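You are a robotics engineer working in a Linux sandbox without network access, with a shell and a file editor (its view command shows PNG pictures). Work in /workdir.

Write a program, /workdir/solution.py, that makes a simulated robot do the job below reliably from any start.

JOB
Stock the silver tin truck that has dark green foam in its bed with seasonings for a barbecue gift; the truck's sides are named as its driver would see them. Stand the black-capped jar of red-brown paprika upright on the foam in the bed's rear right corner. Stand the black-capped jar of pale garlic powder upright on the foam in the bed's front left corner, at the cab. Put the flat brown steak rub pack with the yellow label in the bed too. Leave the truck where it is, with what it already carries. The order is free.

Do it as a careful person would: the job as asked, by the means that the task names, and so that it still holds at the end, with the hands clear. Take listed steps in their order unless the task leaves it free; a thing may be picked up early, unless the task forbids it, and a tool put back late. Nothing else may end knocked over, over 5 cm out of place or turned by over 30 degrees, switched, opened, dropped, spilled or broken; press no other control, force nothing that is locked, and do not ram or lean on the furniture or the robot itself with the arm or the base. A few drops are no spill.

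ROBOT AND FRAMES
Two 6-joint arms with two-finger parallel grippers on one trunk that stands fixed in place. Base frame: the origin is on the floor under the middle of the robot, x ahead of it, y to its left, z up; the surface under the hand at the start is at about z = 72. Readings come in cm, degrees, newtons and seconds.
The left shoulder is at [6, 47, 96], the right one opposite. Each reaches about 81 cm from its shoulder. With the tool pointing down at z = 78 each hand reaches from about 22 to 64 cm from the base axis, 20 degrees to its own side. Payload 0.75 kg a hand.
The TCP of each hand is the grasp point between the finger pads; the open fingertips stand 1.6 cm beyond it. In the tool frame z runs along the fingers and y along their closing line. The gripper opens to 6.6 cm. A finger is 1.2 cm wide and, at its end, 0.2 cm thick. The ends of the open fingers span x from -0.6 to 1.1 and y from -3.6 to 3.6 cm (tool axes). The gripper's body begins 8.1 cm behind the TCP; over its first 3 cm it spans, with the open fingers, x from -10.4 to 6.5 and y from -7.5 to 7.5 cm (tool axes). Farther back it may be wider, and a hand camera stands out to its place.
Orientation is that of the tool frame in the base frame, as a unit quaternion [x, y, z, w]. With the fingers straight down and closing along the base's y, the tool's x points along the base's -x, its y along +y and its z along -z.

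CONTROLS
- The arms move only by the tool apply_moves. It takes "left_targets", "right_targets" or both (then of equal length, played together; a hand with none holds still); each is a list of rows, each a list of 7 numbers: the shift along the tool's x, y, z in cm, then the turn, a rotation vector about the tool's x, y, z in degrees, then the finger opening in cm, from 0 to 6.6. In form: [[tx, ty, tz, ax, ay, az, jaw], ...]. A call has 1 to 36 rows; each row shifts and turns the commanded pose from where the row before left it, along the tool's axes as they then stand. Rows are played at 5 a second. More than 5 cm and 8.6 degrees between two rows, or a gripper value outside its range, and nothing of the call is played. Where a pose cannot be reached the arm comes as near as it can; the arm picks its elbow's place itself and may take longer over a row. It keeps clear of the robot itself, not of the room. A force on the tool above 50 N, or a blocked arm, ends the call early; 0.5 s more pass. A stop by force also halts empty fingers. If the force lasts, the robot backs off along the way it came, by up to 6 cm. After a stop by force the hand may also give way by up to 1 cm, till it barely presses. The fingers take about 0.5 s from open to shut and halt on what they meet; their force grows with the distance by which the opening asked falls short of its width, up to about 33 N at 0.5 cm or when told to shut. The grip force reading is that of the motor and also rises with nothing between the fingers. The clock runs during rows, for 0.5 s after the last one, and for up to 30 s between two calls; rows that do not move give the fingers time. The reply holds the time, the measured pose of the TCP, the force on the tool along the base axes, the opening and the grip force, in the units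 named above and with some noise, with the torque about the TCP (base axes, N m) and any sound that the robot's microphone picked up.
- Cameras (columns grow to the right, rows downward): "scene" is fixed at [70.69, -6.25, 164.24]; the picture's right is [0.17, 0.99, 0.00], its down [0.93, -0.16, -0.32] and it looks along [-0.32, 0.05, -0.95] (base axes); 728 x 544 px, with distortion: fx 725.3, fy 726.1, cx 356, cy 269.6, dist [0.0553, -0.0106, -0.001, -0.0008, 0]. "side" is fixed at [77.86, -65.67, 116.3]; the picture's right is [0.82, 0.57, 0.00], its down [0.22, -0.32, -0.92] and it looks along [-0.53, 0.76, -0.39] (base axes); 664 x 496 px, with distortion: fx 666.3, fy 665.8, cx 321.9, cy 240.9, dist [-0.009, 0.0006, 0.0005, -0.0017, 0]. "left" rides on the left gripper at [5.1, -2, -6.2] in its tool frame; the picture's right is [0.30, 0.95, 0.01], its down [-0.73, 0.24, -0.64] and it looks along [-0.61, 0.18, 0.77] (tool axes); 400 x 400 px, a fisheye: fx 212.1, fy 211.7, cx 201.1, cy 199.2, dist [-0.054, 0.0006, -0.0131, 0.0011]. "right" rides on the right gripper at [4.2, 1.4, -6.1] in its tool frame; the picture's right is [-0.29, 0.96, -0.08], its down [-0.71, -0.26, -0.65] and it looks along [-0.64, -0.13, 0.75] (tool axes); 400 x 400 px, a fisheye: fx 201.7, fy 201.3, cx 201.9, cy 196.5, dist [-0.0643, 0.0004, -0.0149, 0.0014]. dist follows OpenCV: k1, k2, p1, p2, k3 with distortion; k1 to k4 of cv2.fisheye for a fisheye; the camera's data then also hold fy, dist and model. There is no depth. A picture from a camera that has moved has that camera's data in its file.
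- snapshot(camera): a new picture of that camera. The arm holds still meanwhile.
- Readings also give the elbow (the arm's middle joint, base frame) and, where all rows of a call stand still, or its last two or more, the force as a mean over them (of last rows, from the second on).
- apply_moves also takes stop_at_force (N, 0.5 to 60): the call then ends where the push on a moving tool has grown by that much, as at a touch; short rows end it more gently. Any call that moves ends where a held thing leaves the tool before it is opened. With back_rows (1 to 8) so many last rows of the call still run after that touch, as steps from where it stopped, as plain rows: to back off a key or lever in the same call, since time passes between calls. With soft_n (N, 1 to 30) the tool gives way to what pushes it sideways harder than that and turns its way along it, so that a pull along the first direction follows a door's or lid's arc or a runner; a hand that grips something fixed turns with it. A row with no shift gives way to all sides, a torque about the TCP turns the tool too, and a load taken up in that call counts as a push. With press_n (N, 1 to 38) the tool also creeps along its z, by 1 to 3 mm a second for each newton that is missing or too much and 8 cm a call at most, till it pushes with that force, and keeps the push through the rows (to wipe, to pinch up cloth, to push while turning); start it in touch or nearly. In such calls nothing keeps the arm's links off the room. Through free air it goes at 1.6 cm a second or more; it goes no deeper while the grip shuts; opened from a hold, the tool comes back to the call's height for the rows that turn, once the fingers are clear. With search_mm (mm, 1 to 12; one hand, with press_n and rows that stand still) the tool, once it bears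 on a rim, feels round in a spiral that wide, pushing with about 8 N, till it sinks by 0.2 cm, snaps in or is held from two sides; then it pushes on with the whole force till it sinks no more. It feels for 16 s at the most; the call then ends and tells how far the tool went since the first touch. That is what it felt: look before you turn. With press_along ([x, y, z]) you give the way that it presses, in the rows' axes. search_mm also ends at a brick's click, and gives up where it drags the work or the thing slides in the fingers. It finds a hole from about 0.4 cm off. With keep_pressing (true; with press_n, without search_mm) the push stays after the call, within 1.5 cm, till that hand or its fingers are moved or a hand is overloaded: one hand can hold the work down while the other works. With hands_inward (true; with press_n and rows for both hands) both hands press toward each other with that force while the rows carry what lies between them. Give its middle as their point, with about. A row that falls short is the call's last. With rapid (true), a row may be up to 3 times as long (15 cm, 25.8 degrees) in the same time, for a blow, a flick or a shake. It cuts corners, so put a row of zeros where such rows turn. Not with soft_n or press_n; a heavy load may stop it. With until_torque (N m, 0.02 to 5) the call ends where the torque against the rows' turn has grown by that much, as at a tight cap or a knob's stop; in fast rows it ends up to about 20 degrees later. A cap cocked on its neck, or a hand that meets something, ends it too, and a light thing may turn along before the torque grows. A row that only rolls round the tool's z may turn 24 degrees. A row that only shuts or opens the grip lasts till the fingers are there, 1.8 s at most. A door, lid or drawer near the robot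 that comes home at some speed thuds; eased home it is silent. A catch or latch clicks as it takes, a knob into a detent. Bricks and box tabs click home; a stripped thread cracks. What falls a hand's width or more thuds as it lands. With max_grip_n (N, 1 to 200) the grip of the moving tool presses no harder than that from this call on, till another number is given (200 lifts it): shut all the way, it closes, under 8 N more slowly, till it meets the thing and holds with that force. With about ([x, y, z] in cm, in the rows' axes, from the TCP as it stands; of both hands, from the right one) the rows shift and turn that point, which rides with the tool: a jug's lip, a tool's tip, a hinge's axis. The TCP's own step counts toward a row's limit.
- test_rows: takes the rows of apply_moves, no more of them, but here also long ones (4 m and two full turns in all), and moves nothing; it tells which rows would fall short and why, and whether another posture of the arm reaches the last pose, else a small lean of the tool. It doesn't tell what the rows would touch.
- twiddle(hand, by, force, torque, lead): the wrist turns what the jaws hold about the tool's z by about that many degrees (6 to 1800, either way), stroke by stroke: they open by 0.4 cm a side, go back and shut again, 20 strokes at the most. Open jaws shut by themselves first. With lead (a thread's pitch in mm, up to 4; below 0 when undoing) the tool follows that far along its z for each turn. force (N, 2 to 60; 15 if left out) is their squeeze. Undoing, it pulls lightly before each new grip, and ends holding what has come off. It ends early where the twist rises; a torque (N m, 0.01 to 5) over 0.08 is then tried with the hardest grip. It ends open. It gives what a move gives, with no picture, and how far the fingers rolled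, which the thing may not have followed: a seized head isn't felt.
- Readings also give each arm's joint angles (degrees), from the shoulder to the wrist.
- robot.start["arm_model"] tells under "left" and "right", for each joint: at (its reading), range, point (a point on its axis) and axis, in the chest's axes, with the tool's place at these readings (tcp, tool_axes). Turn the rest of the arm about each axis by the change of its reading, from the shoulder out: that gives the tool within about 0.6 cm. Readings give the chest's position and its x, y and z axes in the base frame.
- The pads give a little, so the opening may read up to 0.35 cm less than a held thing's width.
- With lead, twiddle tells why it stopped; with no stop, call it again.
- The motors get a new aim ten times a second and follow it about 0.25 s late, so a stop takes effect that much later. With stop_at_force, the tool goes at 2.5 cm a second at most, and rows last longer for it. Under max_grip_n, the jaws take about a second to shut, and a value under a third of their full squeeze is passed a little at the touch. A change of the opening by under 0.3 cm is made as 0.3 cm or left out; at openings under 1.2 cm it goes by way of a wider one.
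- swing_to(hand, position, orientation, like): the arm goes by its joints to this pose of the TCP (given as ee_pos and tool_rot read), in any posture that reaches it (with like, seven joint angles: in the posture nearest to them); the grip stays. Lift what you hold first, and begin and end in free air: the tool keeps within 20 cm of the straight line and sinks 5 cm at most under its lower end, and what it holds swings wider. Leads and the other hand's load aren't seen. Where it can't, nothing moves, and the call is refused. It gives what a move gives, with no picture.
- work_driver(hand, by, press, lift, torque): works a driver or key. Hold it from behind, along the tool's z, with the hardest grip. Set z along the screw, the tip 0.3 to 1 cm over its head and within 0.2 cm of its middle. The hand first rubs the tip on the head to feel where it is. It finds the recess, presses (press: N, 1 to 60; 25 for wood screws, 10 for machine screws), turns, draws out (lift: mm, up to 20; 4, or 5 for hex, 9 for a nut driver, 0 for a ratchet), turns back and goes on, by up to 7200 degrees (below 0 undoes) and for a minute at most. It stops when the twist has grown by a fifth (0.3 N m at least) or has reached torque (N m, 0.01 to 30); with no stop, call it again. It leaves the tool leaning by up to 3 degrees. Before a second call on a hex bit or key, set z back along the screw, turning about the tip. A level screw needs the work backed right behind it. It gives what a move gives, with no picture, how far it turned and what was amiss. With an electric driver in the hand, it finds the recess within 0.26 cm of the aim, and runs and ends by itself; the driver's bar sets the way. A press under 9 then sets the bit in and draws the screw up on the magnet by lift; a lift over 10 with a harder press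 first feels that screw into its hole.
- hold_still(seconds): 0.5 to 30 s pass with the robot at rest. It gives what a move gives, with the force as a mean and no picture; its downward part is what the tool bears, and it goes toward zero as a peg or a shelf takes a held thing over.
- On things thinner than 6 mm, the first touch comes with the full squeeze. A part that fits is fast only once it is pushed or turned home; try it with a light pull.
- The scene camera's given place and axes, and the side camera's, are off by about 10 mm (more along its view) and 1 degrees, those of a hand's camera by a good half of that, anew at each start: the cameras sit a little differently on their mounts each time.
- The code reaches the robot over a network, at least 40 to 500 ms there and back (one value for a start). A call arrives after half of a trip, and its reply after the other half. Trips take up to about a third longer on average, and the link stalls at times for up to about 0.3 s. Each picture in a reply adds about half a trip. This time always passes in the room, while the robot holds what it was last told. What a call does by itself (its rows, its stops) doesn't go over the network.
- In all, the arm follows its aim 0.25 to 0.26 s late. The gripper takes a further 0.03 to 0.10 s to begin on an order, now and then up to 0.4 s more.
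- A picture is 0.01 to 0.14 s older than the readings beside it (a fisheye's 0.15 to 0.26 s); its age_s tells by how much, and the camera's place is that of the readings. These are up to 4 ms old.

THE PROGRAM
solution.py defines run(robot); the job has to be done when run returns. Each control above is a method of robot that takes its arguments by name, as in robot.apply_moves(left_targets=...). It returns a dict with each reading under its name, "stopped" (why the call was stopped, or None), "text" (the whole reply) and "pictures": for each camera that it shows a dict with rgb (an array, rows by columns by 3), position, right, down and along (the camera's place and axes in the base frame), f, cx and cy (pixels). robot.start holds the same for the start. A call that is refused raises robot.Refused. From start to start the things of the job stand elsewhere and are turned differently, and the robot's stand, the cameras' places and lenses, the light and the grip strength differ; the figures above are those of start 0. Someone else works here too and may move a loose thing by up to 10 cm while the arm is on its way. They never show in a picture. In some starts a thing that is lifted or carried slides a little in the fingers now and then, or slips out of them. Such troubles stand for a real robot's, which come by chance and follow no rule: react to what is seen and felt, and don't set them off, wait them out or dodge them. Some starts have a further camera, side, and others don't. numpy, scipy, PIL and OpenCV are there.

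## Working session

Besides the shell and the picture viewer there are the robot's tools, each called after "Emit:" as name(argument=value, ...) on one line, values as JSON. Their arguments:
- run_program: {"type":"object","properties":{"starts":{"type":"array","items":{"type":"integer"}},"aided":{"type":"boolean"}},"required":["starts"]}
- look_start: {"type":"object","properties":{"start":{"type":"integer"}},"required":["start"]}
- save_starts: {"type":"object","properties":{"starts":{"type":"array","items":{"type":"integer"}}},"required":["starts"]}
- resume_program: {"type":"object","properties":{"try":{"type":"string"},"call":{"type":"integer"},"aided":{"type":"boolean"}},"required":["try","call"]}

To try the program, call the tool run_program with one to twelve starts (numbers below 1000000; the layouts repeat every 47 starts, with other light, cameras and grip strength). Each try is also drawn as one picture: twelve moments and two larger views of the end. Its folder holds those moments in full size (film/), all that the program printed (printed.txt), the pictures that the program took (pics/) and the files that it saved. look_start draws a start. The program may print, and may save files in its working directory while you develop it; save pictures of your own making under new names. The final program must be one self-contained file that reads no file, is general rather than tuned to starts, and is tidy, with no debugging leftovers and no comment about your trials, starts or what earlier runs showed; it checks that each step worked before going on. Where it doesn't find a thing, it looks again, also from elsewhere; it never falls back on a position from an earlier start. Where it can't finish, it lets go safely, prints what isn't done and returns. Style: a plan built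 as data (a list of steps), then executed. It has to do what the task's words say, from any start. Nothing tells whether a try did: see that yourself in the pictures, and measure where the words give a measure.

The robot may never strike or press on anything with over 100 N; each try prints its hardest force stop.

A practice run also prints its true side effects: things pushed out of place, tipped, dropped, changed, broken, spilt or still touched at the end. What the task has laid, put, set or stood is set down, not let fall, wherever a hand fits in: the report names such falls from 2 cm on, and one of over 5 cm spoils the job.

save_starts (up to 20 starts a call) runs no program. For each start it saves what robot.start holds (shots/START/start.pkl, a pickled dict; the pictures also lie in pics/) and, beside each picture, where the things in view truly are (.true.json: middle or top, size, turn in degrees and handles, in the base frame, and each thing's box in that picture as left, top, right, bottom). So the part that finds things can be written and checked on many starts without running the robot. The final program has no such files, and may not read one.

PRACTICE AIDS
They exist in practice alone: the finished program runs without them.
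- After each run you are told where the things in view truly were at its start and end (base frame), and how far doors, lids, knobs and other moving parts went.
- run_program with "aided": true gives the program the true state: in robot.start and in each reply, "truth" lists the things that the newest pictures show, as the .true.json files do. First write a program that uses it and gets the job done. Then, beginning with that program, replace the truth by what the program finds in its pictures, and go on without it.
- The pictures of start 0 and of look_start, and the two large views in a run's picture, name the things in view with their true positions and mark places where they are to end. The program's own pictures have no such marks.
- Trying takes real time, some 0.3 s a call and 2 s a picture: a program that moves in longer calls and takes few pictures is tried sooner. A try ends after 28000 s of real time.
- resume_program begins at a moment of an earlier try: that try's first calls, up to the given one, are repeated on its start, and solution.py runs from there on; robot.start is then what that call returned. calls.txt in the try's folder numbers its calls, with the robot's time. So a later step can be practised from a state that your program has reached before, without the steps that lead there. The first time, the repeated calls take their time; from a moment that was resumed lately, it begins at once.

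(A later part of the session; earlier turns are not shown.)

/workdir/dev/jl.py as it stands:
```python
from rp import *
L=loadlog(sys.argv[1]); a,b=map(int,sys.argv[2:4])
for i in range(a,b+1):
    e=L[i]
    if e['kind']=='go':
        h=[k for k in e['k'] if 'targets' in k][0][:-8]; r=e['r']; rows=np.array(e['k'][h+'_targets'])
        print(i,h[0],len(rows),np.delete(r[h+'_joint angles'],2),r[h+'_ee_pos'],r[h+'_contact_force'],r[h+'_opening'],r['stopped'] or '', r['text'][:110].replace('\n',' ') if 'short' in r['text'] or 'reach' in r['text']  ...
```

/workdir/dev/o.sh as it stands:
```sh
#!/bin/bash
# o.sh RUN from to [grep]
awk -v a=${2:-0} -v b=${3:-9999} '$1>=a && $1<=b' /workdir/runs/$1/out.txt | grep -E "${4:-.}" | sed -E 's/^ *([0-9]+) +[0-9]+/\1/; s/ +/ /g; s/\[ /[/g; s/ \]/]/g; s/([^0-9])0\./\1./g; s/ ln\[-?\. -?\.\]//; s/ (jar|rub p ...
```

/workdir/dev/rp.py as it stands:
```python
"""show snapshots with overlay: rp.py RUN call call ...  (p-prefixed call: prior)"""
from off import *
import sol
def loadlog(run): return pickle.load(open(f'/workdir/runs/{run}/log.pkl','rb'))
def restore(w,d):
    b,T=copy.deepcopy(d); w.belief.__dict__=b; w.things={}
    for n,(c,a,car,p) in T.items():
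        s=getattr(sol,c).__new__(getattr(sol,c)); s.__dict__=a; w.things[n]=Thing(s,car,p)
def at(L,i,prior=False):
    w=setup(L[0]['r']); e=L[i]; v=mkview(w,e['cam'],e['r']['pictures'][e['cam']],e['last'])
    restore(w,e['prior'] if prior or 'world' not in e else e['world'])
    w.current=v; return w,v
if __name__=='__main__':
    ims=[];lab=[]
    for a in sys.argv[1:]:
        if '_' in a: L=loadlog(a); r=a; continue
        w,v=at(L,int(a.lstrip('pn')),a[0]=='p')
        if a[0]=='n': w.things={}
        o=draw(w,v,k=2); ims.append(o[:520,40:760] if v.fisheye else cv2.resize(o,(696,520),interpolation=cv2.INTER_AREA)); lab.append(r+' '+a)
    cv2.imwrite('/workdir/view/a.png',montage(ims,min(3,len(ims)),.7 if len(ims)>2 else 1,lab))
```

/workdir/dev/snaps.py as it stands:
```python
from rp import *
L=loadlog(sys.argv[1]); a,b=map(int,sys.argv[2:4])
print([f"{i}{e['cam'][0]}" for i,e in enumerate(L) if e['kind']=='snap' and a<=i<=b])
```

Emit:
run_program(starts=[2,4,5,9,16,19,29,32], aided=true)

```text
start 2: the program ran to its end; ended at 527 s after 199 calls; force stops 0; side effects: none; picture: runs/014_start2/film.png
truly, at the start (base frame, cm): paprika jar middle [47.4, -21.1, 74.5], turned -101.0 degrees; truck bed's rear right corner top [50.5, 11.3, 74.6], turned -91.0 degrees; garlic jar middle [44.6, 21.7, 74.8], turned 168.0 degrees; truck bed's front left corner top [55.2, 0.5, 74.4], turned -91.0 degrees; steak rub pack middle [40.7, 4.0, 74.6], turned 91.0 degrees; gift truck bed top [52.7, 6.2, 74.9], turned -91.0 degrees; jar cap middle [44.6, 21.7, 78.6], turned 168.0 degrees; jar cap middle [47.4, -21.1, 78.0], turned -101.0 degrees; gift truck front right wheel middle [46.0, -7.9, 72.8], turned to 0.0 degrees (shut 0.0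, open 360.0); gift truck rear right wheel middle [46.4, 10.6, 72.8], turned to 0.0 degrees (shut 0.0, open 360.0); tin gift truck middle [52.6, 1.0, 76.6], turned -91.0 degrees; lemon candy bar middle [56.3, 8.7, 77.3], turned -24.0 degrees; cocoa candy bar middle [56.2, 7.0, 77.3], turned 7.0 degrees; paper shred tuft middle [57.1, 11.5, 75.3]; floral foam block middle [52.7, 6.2, 73.4], turned -91.0 degrees; paper shred tuft middle [55.8, 3.5, 75.5]
truly, at the end (base frame, cm): paprika jar middle [50.7, 11.5, 78.6], turned -7.0 degrees; truck bed's rear right corner top [50.6, 10.9, 74.6], turned -92.0 degrees; garlic jar middle [55.2, 0.1, 78.7], turned -164.0 degrees; truck bed's front left corner top [55.2, 0.1, 74.4], turned -92.0 degrees; steak rub pack middle [50.6, 3.5, 79.0], turned 149.0 degrees; gift truck bed top [52.8, 5.8, 74.9], turned -92.0 degrees; wooden heart middle [48.8, -42.6, 70.7], turned -26.0 degrees; mint candy bar middle [50.0, -32.7, 71.1], turned -131.0 degrees; stick-on gift bow middle [57.6, 47.6, 71.4], turned -118.0 degrees; hot glue stick middle [67.0, -56.4, 78.5], turned 53.0 degrees; wooden heart middle [59.7, -46.6, 70.7], turned -113.0 degrees; gift box middle [60.5, 60.2, 74.7], turned -121.0 degrees; hot glue stick middle [67.4, -41.6, 75.7], turned 142.0 degrees; hot glue stick middle [67.7, -43.9, 75.7], turned -127.0 degrees; hot glue gun middle [64.8, -57.4, 75.3], turned 27.0 degrees; hot glue stick middle [69.5, -41.3, 75.7], turned 53.0 degrees
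truly, parts that move: gift truck front right wheel turns from 0 (shut) to 360 (open) degrees: 0 at the start, -5.6 to 0 on the way, -5.6 at the end; gift truck rear right wheel turns from 0 (shut) to 360 (open) degrees: 0 at the start, -5.6 to 0 on the way, -5.6 at the end; gift truck front left wheel turns from 0 (shut) to 360 (open) degrees: 0 at the start, -1.4 to 5.6 on the way, 5.6 at the end; gift truck rear left wheel turns from 0 (shut) to 360 (open) degrees: 0 at the start, -5.6 to 0 on the way, -5.6 at the end; glue gun trigger turns from 0 (shut) to 26 (open) degrees: -0 at the start, -0 to -0 on the way, -0 at the end; glue gun switch slides from 0 (shut) to 8 (open) mm: 0 at the start, 0 to 0 on the way, 0 at the end

start 4: the program ran to its end; ended at 505 s after 189 calls; force stops 0; side effects: none; picture: runs/014_start4/film.png
truly, at the start (base frame, cm): paprika jar middle [37.7, -21.7, 74.5], turned -131.0 degrees; truck bed's rear right corner top [40.9, 13.7, 74.2], turned -74.0 degrees; garlic jar middle [37.2, 29.0, 74.4], turned -22.0 degrees; truck bed's front left corner top [48.6, 4.8, 74.0], turned -74.0 degrees; steak rub pack middle [24.7, -20.8, 74.3], turned -168.0 degrees; gift truck bed top [44.6, 9.5, 74.5], turned -74.0 degrees; jar cap middle [37.7, -21.7, 78.5], turned -131.0 degrees; jar cap middle [37.2, 29.0, 78.2], turned -22.0 degrees; lemon candy bar middle [47.2, 12.9, 76.9], turned 12.0 degrees; cocoa candy bar middle [47.7, 11.3, 76.9], turned 12.0 degrees; paper shred tuft middle [47.2, 15.9, 75.0]; paper shred tuft middle [48.3, 7.8, 75.1]; gift truck rear right wheel middle [37.2, 11.8, 72.5], turned to 0.0 degrees (shut 0.0, open 360.0); floral foam block middle [44.6, 9.5, 73.1], turned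 -74.0 degrees; gift truck rear left wheel middle [49.6, 15.3, 72.5], turned to 0.0 degrees (shut 0.0, open 360.0); gift truck front right wheel middle [42.3, -6.0, 72.5], turned to 0.0 degrees (shut 0.0, open 360.0)
truly, at the end (base frame, cm): paprika jar middle [41.0, 13.6, 78.7], turned -44.0 degrees; truck bed's rear right corner top [41.2, 13.2, 74.2], turned -74.0 degrees; garlic jar middle [48.9, 4.2, 78.4], turned 6.0 degrees; truck bed's front left corner top [48.9, 4.2, 74.0], turned -74.0 degrees; steak rub pack middle [43.4, 6.4, 78.7], turned 49.0 degrees; gift truck bed top [44.8, 8.8, 74.5], turned -74.0 degrees; box lid middle [52.7, 54.1, 78.8], turned -139.0 degrees; stick-on gift bow middle [43.3, 42.3, 71.0], turned -108.0 degrees; mint candy bar middle [42.1, -38.7, 70.7], turned -70.0 degrees; hot glue stick middle [57.9, -52.9, 75.4], turned -165.0 degrees; wooden heart middle [45.4, -52.3, 70.4], turned -96.0 degrees; gift box middle [52.7, 54.1, 74.4], turned -139.0 degrees; hot glue stick middle [59.0, -50.9, 75.4], turned 106.0 degrees; glue gun switch middle [58.5, -62.3, 79.1], slid to 0.0 (shut 0.0, open 0.8); wooden heart middle [51.2, -47.1, 70.4], turned -94.0 degrees; hot glue stick middle [59.9, -54.0, 75.4], turned -74.0 degrees
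truly, parts that move: gift truck rear right wheel turns from 0 (shut) to 360 (open) degrees: 0 at the start, 0 to 17 on the way, 16.8 at the end; gift truck rear left wheel turns from 0 (shut) to 360 (open) degrees: 0 at the start, 0 to 17.3 on the way, 17.2 at the end; gift truck front right wheel turns from 0 (shut) to 360 (open) degrees: 0 at the start, 0 to 17 on the way, 15.9 at the end; gift truck front left wheel turns from 0 (shut) to 360 (open) degrees: 0 at the start, 0 to 17.2 on the way, 17 at the end; glue gun switch slides from 0 (shut) to 8 (open) mm: 0 at the start, 0 to 0 on the way, 0 at the end

start 5: the program ran to its end; ended at 460 s after 183 calls; force stops 0; side effects: none; picture: runs/014_start5/film.png
truly, at the start (base frame, cm): paprika jar middle [43.0, -26.0, 76.0], turned -160.0 degrees; truck bed's rear right corner top [50.7, 5.3, 75.6], turned -92.0 degrees; garlic jar middle [38.6, 17.2, 75.8], turned -105.0 degrees; truck bed's front left corner top [55.2, -5.7, 75.4], turned -92.0 degrees; steak rub pack middle [38.6, -19.0, 75.9], turned 56.0 degrees; gift truck bed top [52.8, 0.1, 75.9], turned -92.0 degrees; jar cap middle [43.0, -26.0, 80.1], turned -160.0 degrees; jar cap middle [38.6, 17.2, 79.7], turned -105.0 degrees; gift truck front right wheel middle [45.7, -14.1, 73.9], turned to 0.0 degrees (shut 0.0, open 360.0); tin gift truck middle [52.6, -5.1, 77.6], turned -92.0 degrees; gift truck rear right wheel middle [46.5, 4.6, 73.9], turned to 0.0 degrees (shut 0.0, open 360.0); paper shred tuft middle [56.2, -2.7, 76.5]; lemon candy bar middle [56.5, 2.5, 78.4], turned 18.0 degrees; cocoa candy bar middle [56.4, 0.8, 78.4], turned 18.0 degrees; floral foam block middle [52.8, 0.1, 74.5], turned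 -92.0 degrees; paper shred tuft middle [57.2, 5.5, 76.4]
truly, at the end (base frame, cm): paprika jar middle [50.1, 5.6, 80.2], turned 160.0 degrees; truck bed's rear right corner top [50.7, 5.1, 75.6], turned -92.0 degrees; garlic jar middle [55.2, -5.8, 79.8], turned -162.0 degrees; truck bed's front left corner top [55.2, -5.9, 75.4], turned -92.0 degrees; steak rub pack middle [50.4, -2.1, 80.4], turned 30.0 degrees; gift truck bed top [52.8, -0.2, 75.9], turned -92.0 degrees; wooden heart middle [46.1, -49.5, 71.7], turned -114.0 degrees; mint candy bar middle [50.2, -39.2, 72.0], turned -61.0 degrees; wooden heart middle [55.6, -52.4, 71.7], turned -57.0 degrees; paper shred tuft middle [55.3, -31.2, 72.4]; hot glue stick middle [66.9, -46.2, 76.8], turned 147.0 degrees; cherry candy bar middle [60.9, -40.7, 72.0], turned -67.0 degrees; hot glue stick middle [67.4, -48.4, 76.8], turned -123.0 degrees; glue gun switch middle [64.6, -64.3, 80.6], slid to 0.0 (shut 0.0, open 0.8); hot glue stick middle [69.2, -45.7, 76.8], turned 57.0 degrees; hot glue stick middle [66.1, -63.6, 79.5], turned 52.0 degrees
truly, parts that move: gift truck front right wheel turns from 0 (shut) to 360 (open) degrees: 0 at the start, -0.6 to 5.7 on the way, 5.7 at the end; gift truck rear right wheel turns from 0 (shut) to 360 (open) degrees: 0 at the start, 0 to 5.4 on the way, 5.4 at the end; gift truck rear left wheel turns from 0 (shut) to 360 (open) degrees: 0 at the start, -0.6 to 5.8 on the way, 5.8 at the end; glue gun switch slides from 0 (shut) to 8 (open) mm: 0 at the start, 0 to 0 on the way, 0 at the end; gift truck front left wheel turns from 0 (shut) to 360 (open) degrees: 0 at the start, 0 to 5.7 on the way, 5.7 at the end

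start 9: the program ran to its end; ended at 500 s after 204 calls; force stops 0; side effects: none; picture: runs/014_start9/film.png
truly, at the start (base frame, cm): paprika jar middle [47.0, -15.2, 76.6], turned 116.0 degrees; truck bed's rear right corner top [48.7, 13.2, 76.3], turned -90.0 degrees; garlic jar middle [41.0, 38.7, 76.5], turned 81.0 degrees; truck bed's front left corner top [53.7, 2.2, 76.1], turned -90.0 degrees; steak rub pack middle [29.1, -12.2, 76.3], turned -128.0 degrees; gift truck bed top [51.1, 8.0, 76.6], turned -90.0 degrees; jar cap middle [41.0, 38.7, 80.4], turned 81.0 degrees; jar cap middle [47.0, -15.2, 80.7], turned 116.0 degrees; gift truck front right wheel middle [44.4, -6.6, 74.5], turned to 0.0 degrees (shut 0.0, open 360.0); tin gift truck middle [51.0, 2.7, 78.3], turned -90.0 degrees; lemon candy bar middle [54.7, 10.6, 79.1], turned -22.0 degrees; paper shred tuft middle [55.4, 13.5, 77.0]; gift truck rear right wheel middle [44.5, 12.4, 74.5], turned to 0.0 degrees (shut 0.0, open 360.0); cocoa candy bar middle [54.7, 8.9, 79.1], turned 5.0 degrees; floral foam block middle [51.1, 8.0, 75.1], turned -90.0 degrees; gift truck rear left wheel middle [57.7, 12.3, 74.5], turned to 0.0 degrees (shut 0.0, open 360.0)
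truly, at the end (base frame, cm): paprika jar middle [48.8, 12.6, 80.9], turned 139.0 degrees; truck bed's rear right corner top [48.7, 12.5, 76.3], turned -90.0 degrees; garlic jar middle [53.7, 1.5, 80.5], turned -39.0 degrees; truck bed's front left corner top [53.7, 1.5, 76.1], turned -90.0 degrees; steak rub pack middle [48.9, 4.9, 80.8], turned 22.0 degrees; gift truck bed top [51.1, 7.3, 76.6], turned -90.0 degrees; wooden heart middle [49.1, -49.2, 72.3], turned -63.0 degrees; stick-on gift bow middle [51.9, 54.7, 73.0], turned -70.0 degrees; box lid middle [53.1, 68.3, 80.9], turned -98.0 degrees; glue gun switch middle [65.3, -56.8, 81.3], slid to 0.0 (shut 0.0, open 0.9); mint candy bar middle [51.2, -32.4, 72.7], turned -90.0 degrees; hot glue stick middle [65.1, -43.8, 77.4], turned 155.0 degrees; wooden heart middle [58.5, -47.1, 72.3], turned -128.0 degrees; hot glue stick middle [65.9, -46.0, 77.4], turned -114.0 degrees; hot glue stick middle [66.7, -56.0, 80.2], turned 54.0 degrees; hot glue stick middle [67.2, -43.0, 77.4], turned 66.0 degrees
truly, parts that move: gift truck front right wheel turns from 0 (shut) to 360 (open) degrees: 0 at the start, 0 to 16.8 on the way, 16.8 at the end; gift truck rear right wheel turns from 0 (shut) to 360 (open) degrees: 0 at the start, 0 to 16.8 on the way, 16.8 at the end; gift truck rear left wheel turns from 0 (shut) to 360 (open) degrees: 0 at the start, 0 to 16.9 on the way, 16.8 at the end; glue gun switch slides from 0 (shut) to 9 (open) mm: 0 at the start, 0 to 0 on the way, 0 at the end; gift truck front left wheel turns from 0 (shut) to 360 (open) degrees: 0 at the start, 0 to 0 on the way, 0 at the end

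start 16: the program ran to its end; ended at 420 s after 175 calls; force stops 0; side effects: none; picture: runs/014_start16/film.png
truly, at the start (base frame, cm): paprika jar middle [43.7, -23.1, 75.6], turned -74.0 degrees; truck bed's rear right corner top [48.9, 9.0, 75.6], turned -93.0 degrees; garlic jar middle [39.5, 22.8, 75.8], turned -170.0 degrees; truck bed's front left corner top [53.4, -2.2, 75.4], turned -93.0 degrees; steak rub pack middle [39.6, -22.5, 75.8], turned -91.0 degrees; gift truck bed top [51.0, 3.7, 75.9], turned -93.0 degrees; jar cap middle [43.7, -23.1, 79.4], turned -74.0 degrees; jar cap middle [39.5, 22.8, 79.7], turned -170.0 degrees; gift truck front right wheel middle [43.7, -10.6, 73.8], turned to -0.0 degrees (shut 0.0, open 360.0); tin gift truck middle [50.8, -1.6, 77.6], turned -93.0 degrees; paper shred tuft middle [53.2, -28.1, 72.3]; gift truck rear right wheel middle [44.7, 8.4, 73.8], turned to -0.0 degrees (shut 0.0, open 360.0); gift truck front left wheel middle [56.9, -11.3, 73.8], turned to -0.0 degrees (shut 0.0, open 360.0); mint candy bar middle [48.8, -35.7, 72.0], turned -61.0 degrees; lemon candy bar middle [54.8, 6.2, 78.4], turned -5.0 degrees; cocoa candy bar middle [54.7, 4.4, 78.4], turned 16.0 degrees
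truly, at the end (base frame, cm): paprika jar middle [48.6, 8.5, 79.8], turned -172.0 degrees; garlic jar middle [53.2, -2.9, 79.8], turned 103.0 degrees; truck bed's front left corner top [53.2, -2.9, 75.4], turned -93.0 degrees; steak rub pack middle [48.5, 0.7, 80.4], turned -152.0 degrees; gift truck bed top [50.9, 3.0, 75.9], turned -93.0 degrees; wooden heart middle [49.3, -51.2, 71.6], turned -60.0 degrees; mint candy bar middle [48.8, -35.7, 72.0], turned -61.0 degrees; glue gun switch middle [62.2, -61.6, 80.6], slid to 0.0 (shut 0.0, open 0.8); wooden heart middle [55.4, -45.2, 71.6], turned -123.0 degrees; hot glue stick middle [63.7, -49.2, 76.8], turned -175.0 degrees; box lid middle [62.6, 58.8, 80.1], turned -56.0 degrees; hot glue stick middle [65.1, -47.5, 76.8], turned 96.0 degrees; hot glue stick middle [63.7, -60.9, 79.6], turned 52.0 degrees; hot glue stick middle [65.5, -50.7, 76.8], turned -84.0 degrees; hot glue stick middle [67.0, -49.0, 76.8], turned 5.0 degrees; hot glue gun middle [61.5, -61.9, 76.4], turned 25.0 degrees
truly, parts that move: gift truck front right wheel turns from 0 (shut) to 360 (open) degrees: -0 at the start, -0 to 18 on the way, 18 at the end; gift truck rear right wheel turns from 0 (shut) to 360 (open) degrees: -0 at the start, -0 to 17 on the way, 17 at the end; gift truck front left wheel turns from 0 (shut) to 360 (open) degrees: -0 at the start, -0 to 15.7 on the way, 15.7 at the end; glue gun switch slides from 0 (shut) to 8 (open) mm: 0 at the start, 0 to 0 on the way, 0 at the end; gift truck rear left wheel turns from 0 (shut) to 360 (open) degrees: -0 at the start, -0 to 6.8 on the way, 5.5 at the end

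start 19: the program ran to its end; ended at 492 s after 207 calls; force stops 0; side effects: none; picture: runs/014_start19/film.png
truly, at the start (base frame, cm): paprika jar middle [43.0, -25.0, 76.5], turned -8.0 degrees; truck bed's rear right corner top [50.1, 2.8, 76.4], turned -95.0 degrees; garlic jar middle [43.0, 27.1, 76.6], turned -147.0 degrees; truck bed's front left corner top [54.1, -8.5, 76.2], turned -95.0 degrees; steak rub pack middle [33.3, -26.0, 76.4], turned 176.0 degrees; gift truck bed top [52.0, -2.6, 76.7], turned -95.0 degrees; jar cap middle [43.1, -25.0, 80.3], turned -8.0 degrees; gift truck front right wheel middle [44.2, -16.6, 74.6], turned to 0.0 degrees (shut 0.0, open 360.0); tin gift truck middle [51.5, -7.8, 78.4], turned -95.0 degrees; jar cap middle [43.0, 27.1, 80.5], turned -147.0 degrees; gift truck front left wheel middle [57.3, -17.7, 74.6], turned to 0.0 degrees (shut 0.0, open 360.0); paper shred tuft middle [53.0, -34.4, 73.1]; gift truck rear right wheel middle [45.8, 2.3, 74.6], turned to 0.0 degrees (shut 0.0, open 360.0); paper shred tuft middle [55.1, -5.6, 77.3]; mint candy bar middle [44.8, -42.9, 72.7], turned -100.0 degrees; cocoa candy bar middle [55.6, -2.0, 79.2], turned -29.0 degrees
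truly, at the end (base frame, cm): paprika jar middle [50.7, 3.4, 80.7], turned -38.0 degrees; truck bed's rear right corner top [50.7, 3.1, 76.4], turned -96.0 degrees; garlic jar middle [54.5, -8.3, 80.6], turned -154.0 degrees; truck bed's front left corner top [54.5, -8.3, 76.2], turned -96.0 degrees; steak rub pack middle [50.2, -4.5, 80.9], turned -156.0 degrees; gift truck bed top [52.5, -2.4, 76.7], turned -96.0 degrees; mint candy bar middle [44.8, -42.9, 72.7], turned -100.0 degrees; wooden heart middle [45.9, -56.8, 72.4], turned -128.0 degrees; box lid middle [62.5, 52.4, 80.7], turned -88.0 degrees; stick-on gift bow middle [52.9, 42.0, 73.1], turned -54.0 degrees; wooden heart middle [53.2, -55.3, 72.4], turned -110.0 degrees; paper shred tuft middle [53.0, -34.4, 73.1]; hot glue stick middle [63.8, -53.0, 77.5], turned 159.0 degrees; cherry candy bar middle [59.3, -44.5, 72.7], turned -101.0 degrees; gift box middle [62.5, 52.4, 76.4], turned -88.0 degrees; hot glue stick middle [64.7, -55.1, 77.5], turned -112.0 degrees
truly, parts that move: gift truck front right wheel turns from 0 (shut) to 360 (open) degrees: 0 at the start, -16.2 to 0 on the way, -16.2 at the end; gift truck front left wheel turns from 0 (shut) to 360 (open) degrees: 0 at the start, -6.4 to 0 on the way, -6.4 at the end; gift truck rear right wheel turns from 0 (shut) to 360 (open) degrees: 0 at the start, -10.9 to 0 on the way, -10.8 at the end; gift truck rear left wheel turns from 0 (shut) to 360 (open) degrees: 0 at the start, -11.1 to 0 on the way, -11 at the end; glue gun trigger turns from 0 (shut) to 26 (open) degrees: -0 at the start, -0 to -0 on the way, -0 at the end

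start 29: the program ran to its end; ended at 1100 s after 458 calls; force stops 0; side effects: none; picture: runs/014_start29/film.png
truly, at the start (base frame, cm): paprika jar middle [41.9, -25.3, 78.4], turned 4.0 degrees; truck bed's rear right corner top [56.3, -3.1, 78.2], turned -97.0 degrees; garlic jar middle [40.7, 30.0, 78.4], turned -100.0 degrees; truck bed's front left corner top [60.0, -14.8, 78.0], turned -97.0 degrees; steak rub pack middle [44.6, -9.9, 78.2], turned 171.0 degrees; gift truck bed top [58.1, -8.6, 78.5], turned -97.0 degrees; jar cap middle [41.9, -25.3, 82.5], turned 4.0 degrees; gift truck front right wheel middle [49.6, -22.6, 76.4], turned to -0.0 degrees (shut 0.0, open 360.0); jar cap middle [40.7, 30.0, 82.4], turned -100.0 degrees; tin gift truck middle [57.4, -14.0, 80.2], turned -97.0 degrees; paper shred tuft middle [54.0, -32.1, 74.8]; gift truck rear right wheel middle [52.0, -3.4, 76.4], turned to -0.0 degrees (shut 0.0, open 360.0); paper shred tuft middle [63.1, -12.3, 80.6]; mint candy bar middle [47.8, -41.8, 74.5], turned -44.0 degrees; cocoa candy bar middle [61.8, -8.2, 81.0], turned 4.0 degrees; floral foam block middle [58.1, -8.6, 77.0], turned -97.0 degrees
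truly, at the end (base frame, cm): paprika jar middle [41.9, -25.3, 78.4], turned 4.0 degrees; truck bed's rear right corner top [56.3, -3.1, 78.2], turned -97.0 degrees; garlic jar middle [40.7, 30.0, 78.4], turned -100.0 degrees; truck bed's front left corner top [60.0, -14.8, 78.0], turned -97.0 degrees; steak rub pack middle [44.6, -9.9, 78.2], turned 171.0 degrees; gift truck bed top [58.1, -8.6, 78.5], turned -97.0 degrees; jar cap middle [40.7, 30.0, 82.4], turned -100.0 degrees; jar cap middle [41.9, -25.3, 82.5], turned 4.0 degrees; mint candy bar middle [47.8, -41.8, 74.5], turned -44.0 degrees; wooden heart middle [46.8, -53.4, 74.2], turned -123.0 degrees; wooden heart middle [53.9, -50.4, 74.2], turned -136.0 degrees; paper shred tuft middle [54.0, -32.1, 74.8]; cherry candy bar middle [60.0, -40.1, 74.5], turned -124.0 degrees; glue gun switch middle [61.5, -66.6, 83.3], slid to 0.0 (shut 0.0, open 0.9); hot glue stick middle [67.7, -47.2, 79.4], turned 161.0 degrees; gift truck front right wheel middle [49.6, -22.6, 76.4], turned to -0.0 degrees (shut 0.0, open 360.0)
truly, parts that move: gift truck front right wheel turns from 0 (shut) to 360 (open) degrees: -0 at the start, -0 to -0 on the way, -0 at the end; gift truck rear right wheel turns from 0 (shut) to 360 (open) degrees: -0 at the start, -0 to -0 on the way, -0 at the end; glue gun switch slides from 0 (shut) to 9 (open) mm: 0 at the start, 0 to 0 on the way, 0 at the end; gift truck rear left wheel turns from 0 (shut) to 360 (open) degrees: -0 at the start, -0 to -0 on the way, -0 at the end
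Setback: the left hand has no place to look from.
Setback: the left hand has no place to look from.
Setback: the left hand has no place to look from.
Setback: the left hand has no place to look from.
Setback: the left hand has no place to look from.
Setback: the left hand has no place to look from.
Setback: the left hand has no place to look from.
Setback: the left hand has no place to look from.
Setback: the left hand has no place to look from.
Setback: the left hand has no place to look from.
Setback: the left hand has no place to look from.
Setback: the left hand has no place to look from.
Setback: the left hand has no place to look from.
Setback: the left hand has no place to look from.
Setback: the left hand has no place to look from.
Setback: the left hand has no place to look from.
Setback: the left hand has no place to look from.
Setback: the left hand has no place to look from.
Setback: the left hand has no place to look from.
Setback: the left hand has no place to look from.
Setback: the left hand has no place to look from.
Setback: the left hand has no place to look from.
Setback: the left hand has no place to look from.
Setback: the left hand has no place to look from.
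Setback: the left hand has no place to look from.
Setback: the left hand has no place to look from.
Setback: the left hand has no place to look from.
Setback: the left hand has no place to look from.
Setback: the left hand has no place to look from.
Setback: the left hand has no place to look from.
Not done: the garlic jar is not in its place.
Not done: the paprika jar is not in its place.
Not done: the steak rub pack is not in its place.

start 32: the program ran to its end; ended at 546 s after 224 calls; force stops 0; side effects: none; picture: runs/014_start32/film.png
truly, at the start (base frame, cm): paprika jar middle [45.4, -26.9, 76.9], turned -101.0 degrees; truck bed's rear right corner top [44.9, 8.0, 77.0], turned -70.0 degrees; garlic jar middle [40.4, 27.3, 77.2], turned -63.0 degrees; truck bed's front left corner top [53.4, -0.6, 76.8], turned -70.0 degrees; steak rub pack middle [34.6, -13.1, 77.3], turned 159.0 degrees; gift truck bed top [48.9, 3.9, 77.3], turned -70.0 degrees; jar cap middle [40.4, 27.3, 81.2], turned -63.0 degrees; paper shred tuft middle [51.2, 10.6, 77.8]; lemon candy bar middle [51.4, 7.7, 79.8], turned 12.0 degrees; jar cap middle [45.4, -26.9, 80.6], turned -101.0 degrees; cocoa candy bar middle [52.0, 6.0, 79.8], turned 27.0 degrees; gift truck front right wheel middle [47.7, -12.2, 75.2], turned to 0.0 degrees (shut 0.0, open 360.0); gift truck rear right wheel middle [41.2, 5.8, 75.2], turned to 0.0 degrees (shut 0.0, open 360.0); gift truck rear left wheel middle [53.7, 10.3, 75.2], turned to 0.0 degrees (shut 0.0, open 360.0); tin gift truck middle [50.7, -1.1, 79.1], turned -70.0 degrees; floral foam block middle [48.9, 3.9, 75.8], turned -70.0 degrees
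truly, at the end (base frame, cm): paprika jar middle [44.8, 8.6, 81.2], turned -118.0 degrees; truck bed's rear right corner top [44.8, 8.3, 77.0], turned -70.0 degrees; garlic jar middle [53.3, -0.5, 81.3], turned -158.0 degrees; truck bed's front left corner top [53.3, -0.4, 76.8], turned -70.0 degrees; steak rub pack middle [47.4, 1.0, 81.9], turned -130.0 degrees; gift truck bed top [48.8, 4.2, 77.3], turned -70.0 degrees; wooden heart middle [46.7, -48.2, 73.0], turned -72.0 degrees; mint candy bar middle [50.2, -34.8, 73.4], turned -66.0 degrees; wooden heart middle [53.9, -44.4, 73.0], turned -146.0 degrees; stick-on gift bow middle [56.8, 51.3, 73.7], turned -63.0 degrees; glue gun switch middle [63.3, -61.1, 82.1], slid to 0.0 (shut 0.0, open 0.9); cherry candy bar middle [59.1, -37.5, 73.4], turned -93.0 degrees; hot glue stick middle [66.0, -40.2, 78.2], turned 160.0 degrees; hot glue stick middle [64.8, -60.4, 81.0], turned 53.0 degrees; hot glue stick middle [67.0, -42.3, 78.2], turned -111.0 degrees; paper shred tuft middle [54.0, -27.4, 73.7]
truly, parts that move: gift truck front right wheel turns from 0 (shut) to 360 (open) degrees: 0 at the start, -5.6 to 0 on the way, -5.6 at the end; gift truck rear right wheel turns from 0 (shut) to 360 (open) degrees: 0 at the start, -5.9 to 0 on the way, -5.6 at the end; gift truck rear left wheel turns from 0 (shut) to 360 (open) degrees: 0 at the start, -5.9 to 0 on the way, -5.5 at the end; glue gun switch slides from 0 (shut) to 9 (open) mm: 0 at the start, 0 to 0 on the way, 0 at the end
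Setback: a pose is out of the right arm's reach.
```

```bash
cd /workdir && cat dev/o0 dev/o1; for s in 2 4 5 9 16 19 32; do echo "== $s"; W=125 dev/o.sh 014_start$s 0 999 '!!|insp|end|trk tru|none|grip [a-z]+  [0-9]|cal ' | sed -E 's/est\[[^]]*\] //'; done
```

```text
5 0.67 [ 0.6  -4.88 -0.9  -0.5 ]
17 0.58 [ 4.6  -2.48 -0.23  0.74]
24 0.63 [ 7.43 -4.02 -0.47  0.05]
29 0.54 [5.46 0.75 0.14 1.32]
31 0.74 [-1.01 -5.65 -1.39 -1.61]
32 0.0 [99. 99. 99. 99.]
64 0.0 [99. 99. 99. 99.]
76 0.69 [ 3.31 -6.55  0.    0.62]
78 0.53 [ 0.27 -5.32 -1.33 -1.73]
79 0.64 [-1.3  -4.68 -0.61 -1.02]
94 0.69 [-2.45 -6.27 -0.31 -0.62]
96 0.66 [-0.71 -5.7  -1.58 -0.48]
97 0.62 [-0.6  -5.27  0.68  0.82]
98 0.23 [ 1.98 -3.8  -5.57  3.36]
101 0.69 [ 4.88  0.4  -0.63  0.86]
0.09 57 [ 1.05 -0.4  -0.42 -0.33] [1.96 2.17 0.66 0.74]
29 0.53 [5.34 2.11 0.99 0.77]
32 0.0 [99. 99. 99. 99.]
54 0.35 [-6.    1.13  1.08  0.41]
57 0.76 [-7.35 -0.4   0.75 -0.15]
61 0.67 [-5.39  3.9   0.34 -0.68]
64 0.0 [99. 99. 99. 99.]
104 0.22 [-5.08 -0.43  1.79  0.42]
-0.09 65 [-0.37  0.65  0.79 -0.33] [1.7  1.85 0.63 0.73]
== 2
19 cal left .82 [-2.65]
34 cal right .78 [-2.76]
55 insp gar l 1.38 [1.38 1.38 1.38 1.38] ln0 err[-.06 -.03 .03] tilt0 low-4.4 [-2. -2.]
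62 insp pap r 1.13 [1.13 1.11 1.12 1.11] ln0 err[.02 -.05 .03] tilt0 low-4.4 [-12. -10.]
70 insp ste l 1.34 [1.26 1.34 1.28 1.32] ln0 err[-. -.1 .07] tilt0 low-4.4 [-1. -6.]
70 grip gar 2.63 left 39 8.65 4.12
104 trk tru l .67 [.67 .73 .73] 
108 grip pap 3.38 right 46 7.34 3.71
139 trk tru r .68 [.68 .58 .58] 
143 grip ste .12 left 25 6.31 1.18
179 insp ste l .75 [.75 .72 .75 .73] ln1 err[-. -.01 .15] tilt0 low.0 [-1. -5.]
186 insp gar r .97 [.97 .97 .92 .8] ln0 err[.09 .06 .01] tilt0 low-.5 [-3. -2.]
193 insp pap l 1.10 [1.1 1.09 .49 1.05] ln3 err[.08 .05 .01] tilt2 low-.4 [-12. -10.]
197 insp ste l .74 [.74 .71 .23 .71] ln1 err[-.03 -.05 .17] tilt0 low.0 [-1. -5.]
199 end gar ln0 err[.1 .06 .01] tilt0 low-.5
199 end pap ln3 err[.08 .05 .01] tilt2 low-.4
199 end ste ln1 err[-.03 -.05 .17] tilt0 low.0
== 4
20 cal left .86 [-2.91]
35 cal right .77 [-2.99]
56 insp gar l 1.19 [1.19 1.18 1.19 1.18] ln0 err[.06 -.11 .16] tilt0 low-4.4 [-4. -4.]
63 insp pap r 1.01 [1.01 .98 1. .98] ln0 err[.1 .23 .09] tilt0 low-4.4 [-1. 1.]
71 insp ste r 1.23 [1.2 1.23 1.19 1.22] ln0 err[.36 .26 .16] tilt0 low-4.4 [-1. -6.]
71 grip gar .24 left 18 7.77 4.04
111 grip pap 1.66 right 39 8.29 4.15
143 grip ste 2.37 right 25 6.32 1.19
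177 insp gar l .64 [.64 .61 .68 .14] ln1 err[-.01 -.05 .17] tilt0 low-.5 [-4. -4.]
182 insp pap l .91 [.91 .89 .78 .89] ln3 err[.17 -.17 -.04] tilt2 low-.4 [-1. .]
187 insp ste l .44 [.42 .44 .43 .42] ln0 err[.03 -.08 .01] tilt0 low.0 [-. -6.]
189 end gar ln1 err[-.01 -.02 .16] tilt0 low-.5
189 end pap ln3 err[.17 -.15 -.04] tilt2 low-.4
189 end ste ln0 err[.03 -.08 .01] tilt0 low.0
== 5
22 cal left .83 [-1.19]
36 cal right .75 [-1.49]
57 insp gar l 1.21 [1.21 1.19 1.21 1.19] ln0 err[.08 -.16 -.07] tilt0 low-4.5 [. -.]
65 insp pap r 1.51 [1.48 1.51 1.49 1.49] ln0 err[.07 .02 .12] tilt0 low-4.5 [2. 4.]
73 insp ste r 1.62 [1.62 1.61 1.62 1.62] ln0 err[.25 .03 .08] tilt0 low-4.5 [-1. 3.]
73 grip gar 4.87 right 46 9.41 4.20
104 grip pap 1.10 right 39 8.56 4.28
125 trk tru r .74 [.73 .84 .82] 
132 grip ste 1.31 right 18 7.00 1.19
167 insp gar r .98 [.98 .96 .98 .95] ln2 err[.15 .03 -.03] tilt0 low-.5 [-1. -1.]
174 insp pap l .86 [.57 .56 .98 .56] ln3 err[.05 -.1 .03] tilt2 low-.4 [1. 4.]
181 trk tru r .67 [.67 .66 .65] 
181 insp ste r .70 [.66 .7 .67 .67] ln0 err[.06 -.11 .09] tilt0 low.0 [-. 3.]
183 end gar ln2 err[.15 .04 -.03] tilt0 low-.5
183 end pap ln3 err[.05 -.1 .02] tilt2 low-.4
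183 end ste ln0 err[.06 -.11 .09] tilt0 low.0
== 9
20 cal left .84 [-.21]
35 cal right .77 [-.47]
56 insp gar l 1.57 [1.57 1.57 1.58 1.57] ln0 err[-.03 -.19 .08] tilt0 low-4.6 [-1. -1.]
63 insp pap r 1.33 [1.33 1.33 1.33 1.33] ln0 err[-.03 .33 .16] tilt0 low-4.6 [2. 4.]
70 insp ste r 1.50 [1.5 1.49 1.5 1.47] ln0 err[.17 .4 .01] tilt0 low-4.6 [. -1.]
70 grip gar 1.82 left 32 8.14 4.17
104 grip pap 4.16 right 55 8.64 4.30
104 grip pap .16 right 25 8.50 4.30
133 grip pap .09 left 25 8.53 4.28
161 grip ste 1.66 left 39 6.84 1.21
194 insp gar l 1.04 [1.04 1.02 .43 .87] ln1 err[-.15 .12 .05] tilt0 low-.5 [-1. -.]
198 insp pap l 1.02 [.99 1.02 .84 .96] ln2 err[-.04 .12 -.06] tilt2 low-.4 [3. 5.]
202 insp ste l 1.00 [.98 1. .96 .93] ln0 err[-.09 .15 -.18] tilt0 low-.1 [-. -2.]
204 end gar ln1 err[-.16 .11 .07] tilt0 low-.5
204 end pap ln2 err[-.04 .12 -.05] tilt2 low-.4
204 end ste ln0 err[-.09 .15 -.18] tilt0 low-.1
== 16
19 cal left .87 [-1.06]
33 cal right .80 [-1.2]
53 insp gar l .99 [.98 .99 .99 .99] ln0 err[.02 -.24 .07] tilt0 low-4.6 [-1. -1.]
60 insp pap r .58 [.57 .58 .58 .57] ln0 err[-.05 .27 .05] tilt0 low-4.6 [-6. -4.]
65 insp ste r 1.13 [1.13 1.09 1.12 1.09] ln0 err[-.04 .21 -.02] tilt0 low-4.6 [2. -4.]
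65 grip gar 3.07 left 39 8.70 4.15
101 grip pap 1.98 right 39 7.86 3.97
130 grip ste .26 right 25 6.58 1.22
162 insp gar r .86 [.86 .85 .87 .85] ln0 err[-.03 -.03 .11] tilt0 low-.5 [-1. -1.]
169 insp pap l .80 [.42 .8 .35 .35] ln3 err[.04 .19 -.02] tilt2 low-.4 [-5. -4.]
173 insp ste l .79 [.76 .79 .83 .63] ln1 err[-.04 .07 -.01] tilt0 low.0 [2. -3.]
175 end gar ln0 err[-.03 -.01 .1] tilt0 low-.5
175 end pap ln3 err[.05 .19 -.03] tilt2 low-.4
175 end ste ln1 err[-.04 .07 -.01] tilt0 low.0
== 19
19 cal left .83 [-.3]
34 cal right .83 [-.38]
55 insp gar l 1.41 [1.4 1.41 1.39 1.41] ln0 err[-. -.36 .17] tilt0 low-4.6 [-1. -1.]
62 insp pap r .97 [.97 .97 .97 .96] ln0 err[.04 .21 .02] tilt0 low-4.6 [-3. -2.]
68 insp ste r 1.76 [1.74 1.76 1.74 1.76] ln0 err[.12 .2 .15] tilt0 low-4.6 [-2. -2.]
68 grip gar 6.85 left 55 8.17 4.18
68 grip gar .18 left 18 7.99 4.18
97 grip gar 2.17 right 25 8.02 4.17
131 trk tru r .69 [.65 .78 .78] 
131 grip pap .69 right 32 8.03 4.07
158 grip ste .53 right 18 6.62 1.17
190 insp gar r .76 [.75 .76 .77 .72] ln0 err[.05 -.08 .3] tilt0 low-.5 [-1. -2.]
197 insp pap l 1.17 [1.17 1.15 .85 1.01] ln3 err[.06 -.07 -.04] tilt2 low-.4 [-4. -2.]
205 insp ste r .39 [.36 .39 .14 .38] ln1 err[-.01 -.28 .04] tilt0 low.0 [-2. -3.]
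207 end gar ln0 err[.04 -.1 .32] tilt0 low-.5
207 end pap ln3 err[.07 -.1 -.02] tilt2 low-.4
207 end ste ln1 err[-.01 -.28 .04] tilt0 low.0
== 32
20 cal left .87 [.17]
35 cal right .80 [.17]
55 insp gar l .64 [.34 .64 .44 .64] ln0 err[.02 -.14 -.11] tilt0 low-4.6 [. 1.]
62 insp pap r .93 [.93 .59 .94 .59] ln0 err[.21 .23 .06] tilt0 low-4.6 [-8. -7.]
66 insp ste r 1.68 [1.55 1.68 1.54 1.68] ln0 err[.3 .05 -.01] tilt0 low-4.6 [-3. 5.]
66 grip gar 1.45 left 39 8.34 4.21
105 grip pap .63 right 32 7.56 3.84
133 grip ste .14 right 25 7.30 1.17
152 !! a pose is out of the right arm's reach
168 grip ste .63 right 25 7.30 1.17
204 insp ste l .93 [.92 .93 .93 .92] ln1 err[.02 .07 -.49] tilt0 low.0 [-3. 6.]
211 insp gar r .85 [.85 .85 .97 .54] ln3 err[.02 .26 -.3] tilt0 low-.5 [-. 1.]
218 insp pap l .86 [.86 .85 .32 .32] ln2 err[-.01 -.08 -.01] tilt2 low-.4 [-9. -7.]
222 insp ste l .86 [.85 .86 .86 .92] ln1 err[.05 .05 -.45] tilt0 low.0 [-3. 5.]
224 end gar ln3 err[.01 .26 -.31] tilt0 low-.5
224 end pap ln2 err[-.02 -.07 -.01] tilt2 low-.4
224 end ste ln1 err[.05 .05 -.45] tilt0 low.0
```

```bash
cd /workdir && W=140 dev/o.sh 014_start32 133 204 | sed -E 's/ low.*//' | grep -v '> '; cd dev; python3 jl.py 014_start32 146 152; python3 snaps.py 014_start32 48 56;  python3 snaps.py 014_start16 53 60
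```

```text
133 pat pap .85 [-. -. -. .2 -2.1 .5] est[-5.35 -2.32 -.16] ln2 err[.09 -.2 .09] tilt2
133 grip ste .14 right 25 7.30 1.17
133 grip ste ideal .00 right
138 trk ste r .68 [.68 .68] est[11.6 -19.31 -4.55] ln0 err[.2 -.05 -.] tilt0
139 settle [1.3 -1.2 -.1]
140 trk ste r .69 [.69 .69] est[11.56 -19.28 -4.55] ln0 err[.16 -.02 -.] tilt0
141 settle [.2 -1.9 -.2]
142 trk ste r .56 [.56 .58] est[11.53 -19.28 -4.55] ln0 err[.13 -.02 -.] tilt0
144 settle [-.6 2.9 1.] [1.5 .3 .1]
147 pat ste .75 [. -. .1 1.3 .2 -.6] est[11.29 -19.2 -2.54] ln1 err[.14 .03 .01] tilt0
150 pat ste .43 est[2.24 -2.45 7.67] ln0 err[-.07 -.09 .02] tilt1
151 settle [.7 1.1 -.2]
152 pat ste .40 est[2.47 -2.36 3.5] ln0 err[-.1 -.03 .05] tilt1
152 trk ste r .16 [. .19] est[2.41 -2.34 3.54] ln13 err[-. -1.07 -.04] tilt1
152 !! a pose is out of the right arm's reach
157 pat ste .35 [.1 -.1 -.1 .3 1.8 -.4] est[-2.44 -18.26 3.44] ln0 err[-.24 -1.09 .19] tilt14
157 trk ste r .51 [.34 .58] est[-2.37 -18.13 2.68] ln6 err[-.07 -.5 -.59] tilt14
158 settle [-. .2 -.9]
159 pat ste .38 [.5 . .2 1.3 -1. .4] est[-2.43 -18.3 -.97] ln0 err[.03 -.44 -.62] tilt8
159 trk ste r .64 [.64 .61] est[-2.42 -18.27 -1.07] ln1 err[.04 -.38 -.72] tilt8
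160 settle [. . -.1]
161 pat ste .32 [.6 . .2 1.5 -1.3 .5] est[-2.49 -18.26 -3.13] ln0 err[-.01 -.31 -.78] tilt8
161 trk ste r .67 [.67 .62] est[-2.5 -18.24 -3.22] ln0 err[-. -.27 -.87] tilt8
162 settle [.1 -. -.6]
164 pat ste .26 est[-2.43 -18.21 -5.12] ln1 err[.06 -.31 -.87] tilt7
164 trk ste r .54 [.54 .55] est[-2.43 -18.2 -5.14] ln0 err[.07 -.3 -.89] tilt7
168 pat ste .48 [.1 -. . 1.6 -.6 -2.2] est[-2.43 -18.32 -5.12] ln2 err[.13 .17 -.57] tilt0
168 grip ste .63 right 25 7.30 1.17
168 grip ste ideal .00 right
172 trk ste r .50 [.5 .53] est[-2.29 -18.24 -5.11] ln2 err[.28 .25 -.56] tilt0
174 settle [-.2 -3.6 -2.4] [-.6 -.8 -.3]
175 trk ste r .55 [.55 .49] est[-2.41 -18.27 -5.12] ln2 err[.15 .22 -.57] tilt0
177 settle [-.4 3.3 1.2] [.1 -1. -.7]
178 trk ste r .42 [.42 .44] est[-2.45 -18.28 -5.12] ln2 err[.12 .21 -.57] tilt0
179 settle [.6 -.7 .3]
182 pat ste .91 [-.1 .1 .1 .7 .7 .4] est[-2.5 -18.24 -3.25] ln2 err[.12 .25 -.71] tilt1
185 pat ste .63 est[2.37 -2.27 7.95] ln0 err[-.11 .24 -.7] tilt1
186 settle [.2 1.2 1.6]
187 pat ste .60 est[2.49 -2.35 3.35] ln0 err[-.2 .21 -.6] tilt1
188 settle [.1 .1 -.6]
189 pat ste .58 est[2.41 -2.29 1.51] ln0 err[-.09 .18 -.54] tilt1
190 settle [.8 -.5 .2]
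192 pat ste .58 est[2.52 -2.15 -.51] ln0 err[-.14 .17 -.56] tilt1
196 pat ste .28 [-. . . 1.8 .3 -.1] est[2.53 -2.16 -.51] ln0 err[.01 .23 -.56] tilt0
204 insp ste l .93 [.92 .93 .93 .92] est[2.53 -2.38 -.44] ln1 err[.02 .07 -.49] tilt0
146 r 6 [ 59.3  27.7 102.4 -30.   50.1 104.1] [34.73, -13.6, 82.02] [1.4, 1.8, -10.2] 1.1  
148 r 9 [ 59.2  17.6  96.  -24.4  64.9  94.4] [34.61, -13.52, 92.3] [0.7, 3.6, -8.2] 1.1  
149 r 21 [47.6 44.6 50.3  5.  60.8 -0.3] [47.6, 0.91, 92.46] [-18.6, -18.6, -3.1] 1.1  
151 r 11 [47.6 46.3 55.1  4.5 54.4  0.1] [47.8, 0.71, 88.31] [2.6, 2.1, 4.8] 1.1  
['50l', '53l', '55l']
['53l', '58r', '60r']
```

```bash
cd /workdir/dev && OMP_NUM_THREADS=1 python3 rp.py 014_start32 n142 n150 152 n157 53 014_start16 58; python3 jl.py 014_start32 153 157
```

```text
153 r 3 [47.6 46.3 55.1  4.5 54.4  0.1] [47.8, 0.71, 88.31] [2.6, 1.4, 6.3] 1.1  
154 r 5 [47.7 44.8 49.2  4.1 61.9  0.9] [47.81, 0.77, 92.84] [1.5, 1.2, -7.9] 1.1  
155 r 12 [60.2 30.2 72.6  0.9 63.8 35.3] [32.62, 0.11, 92.85] [11.7, 19.0, -1.8] 1.1  
156 r 6 [60.2 33.6 76.5  0.9 57.  35.5] [32.76, 0.16, 87.94] [1.7, 3.5, 6.1] 1.1  
```

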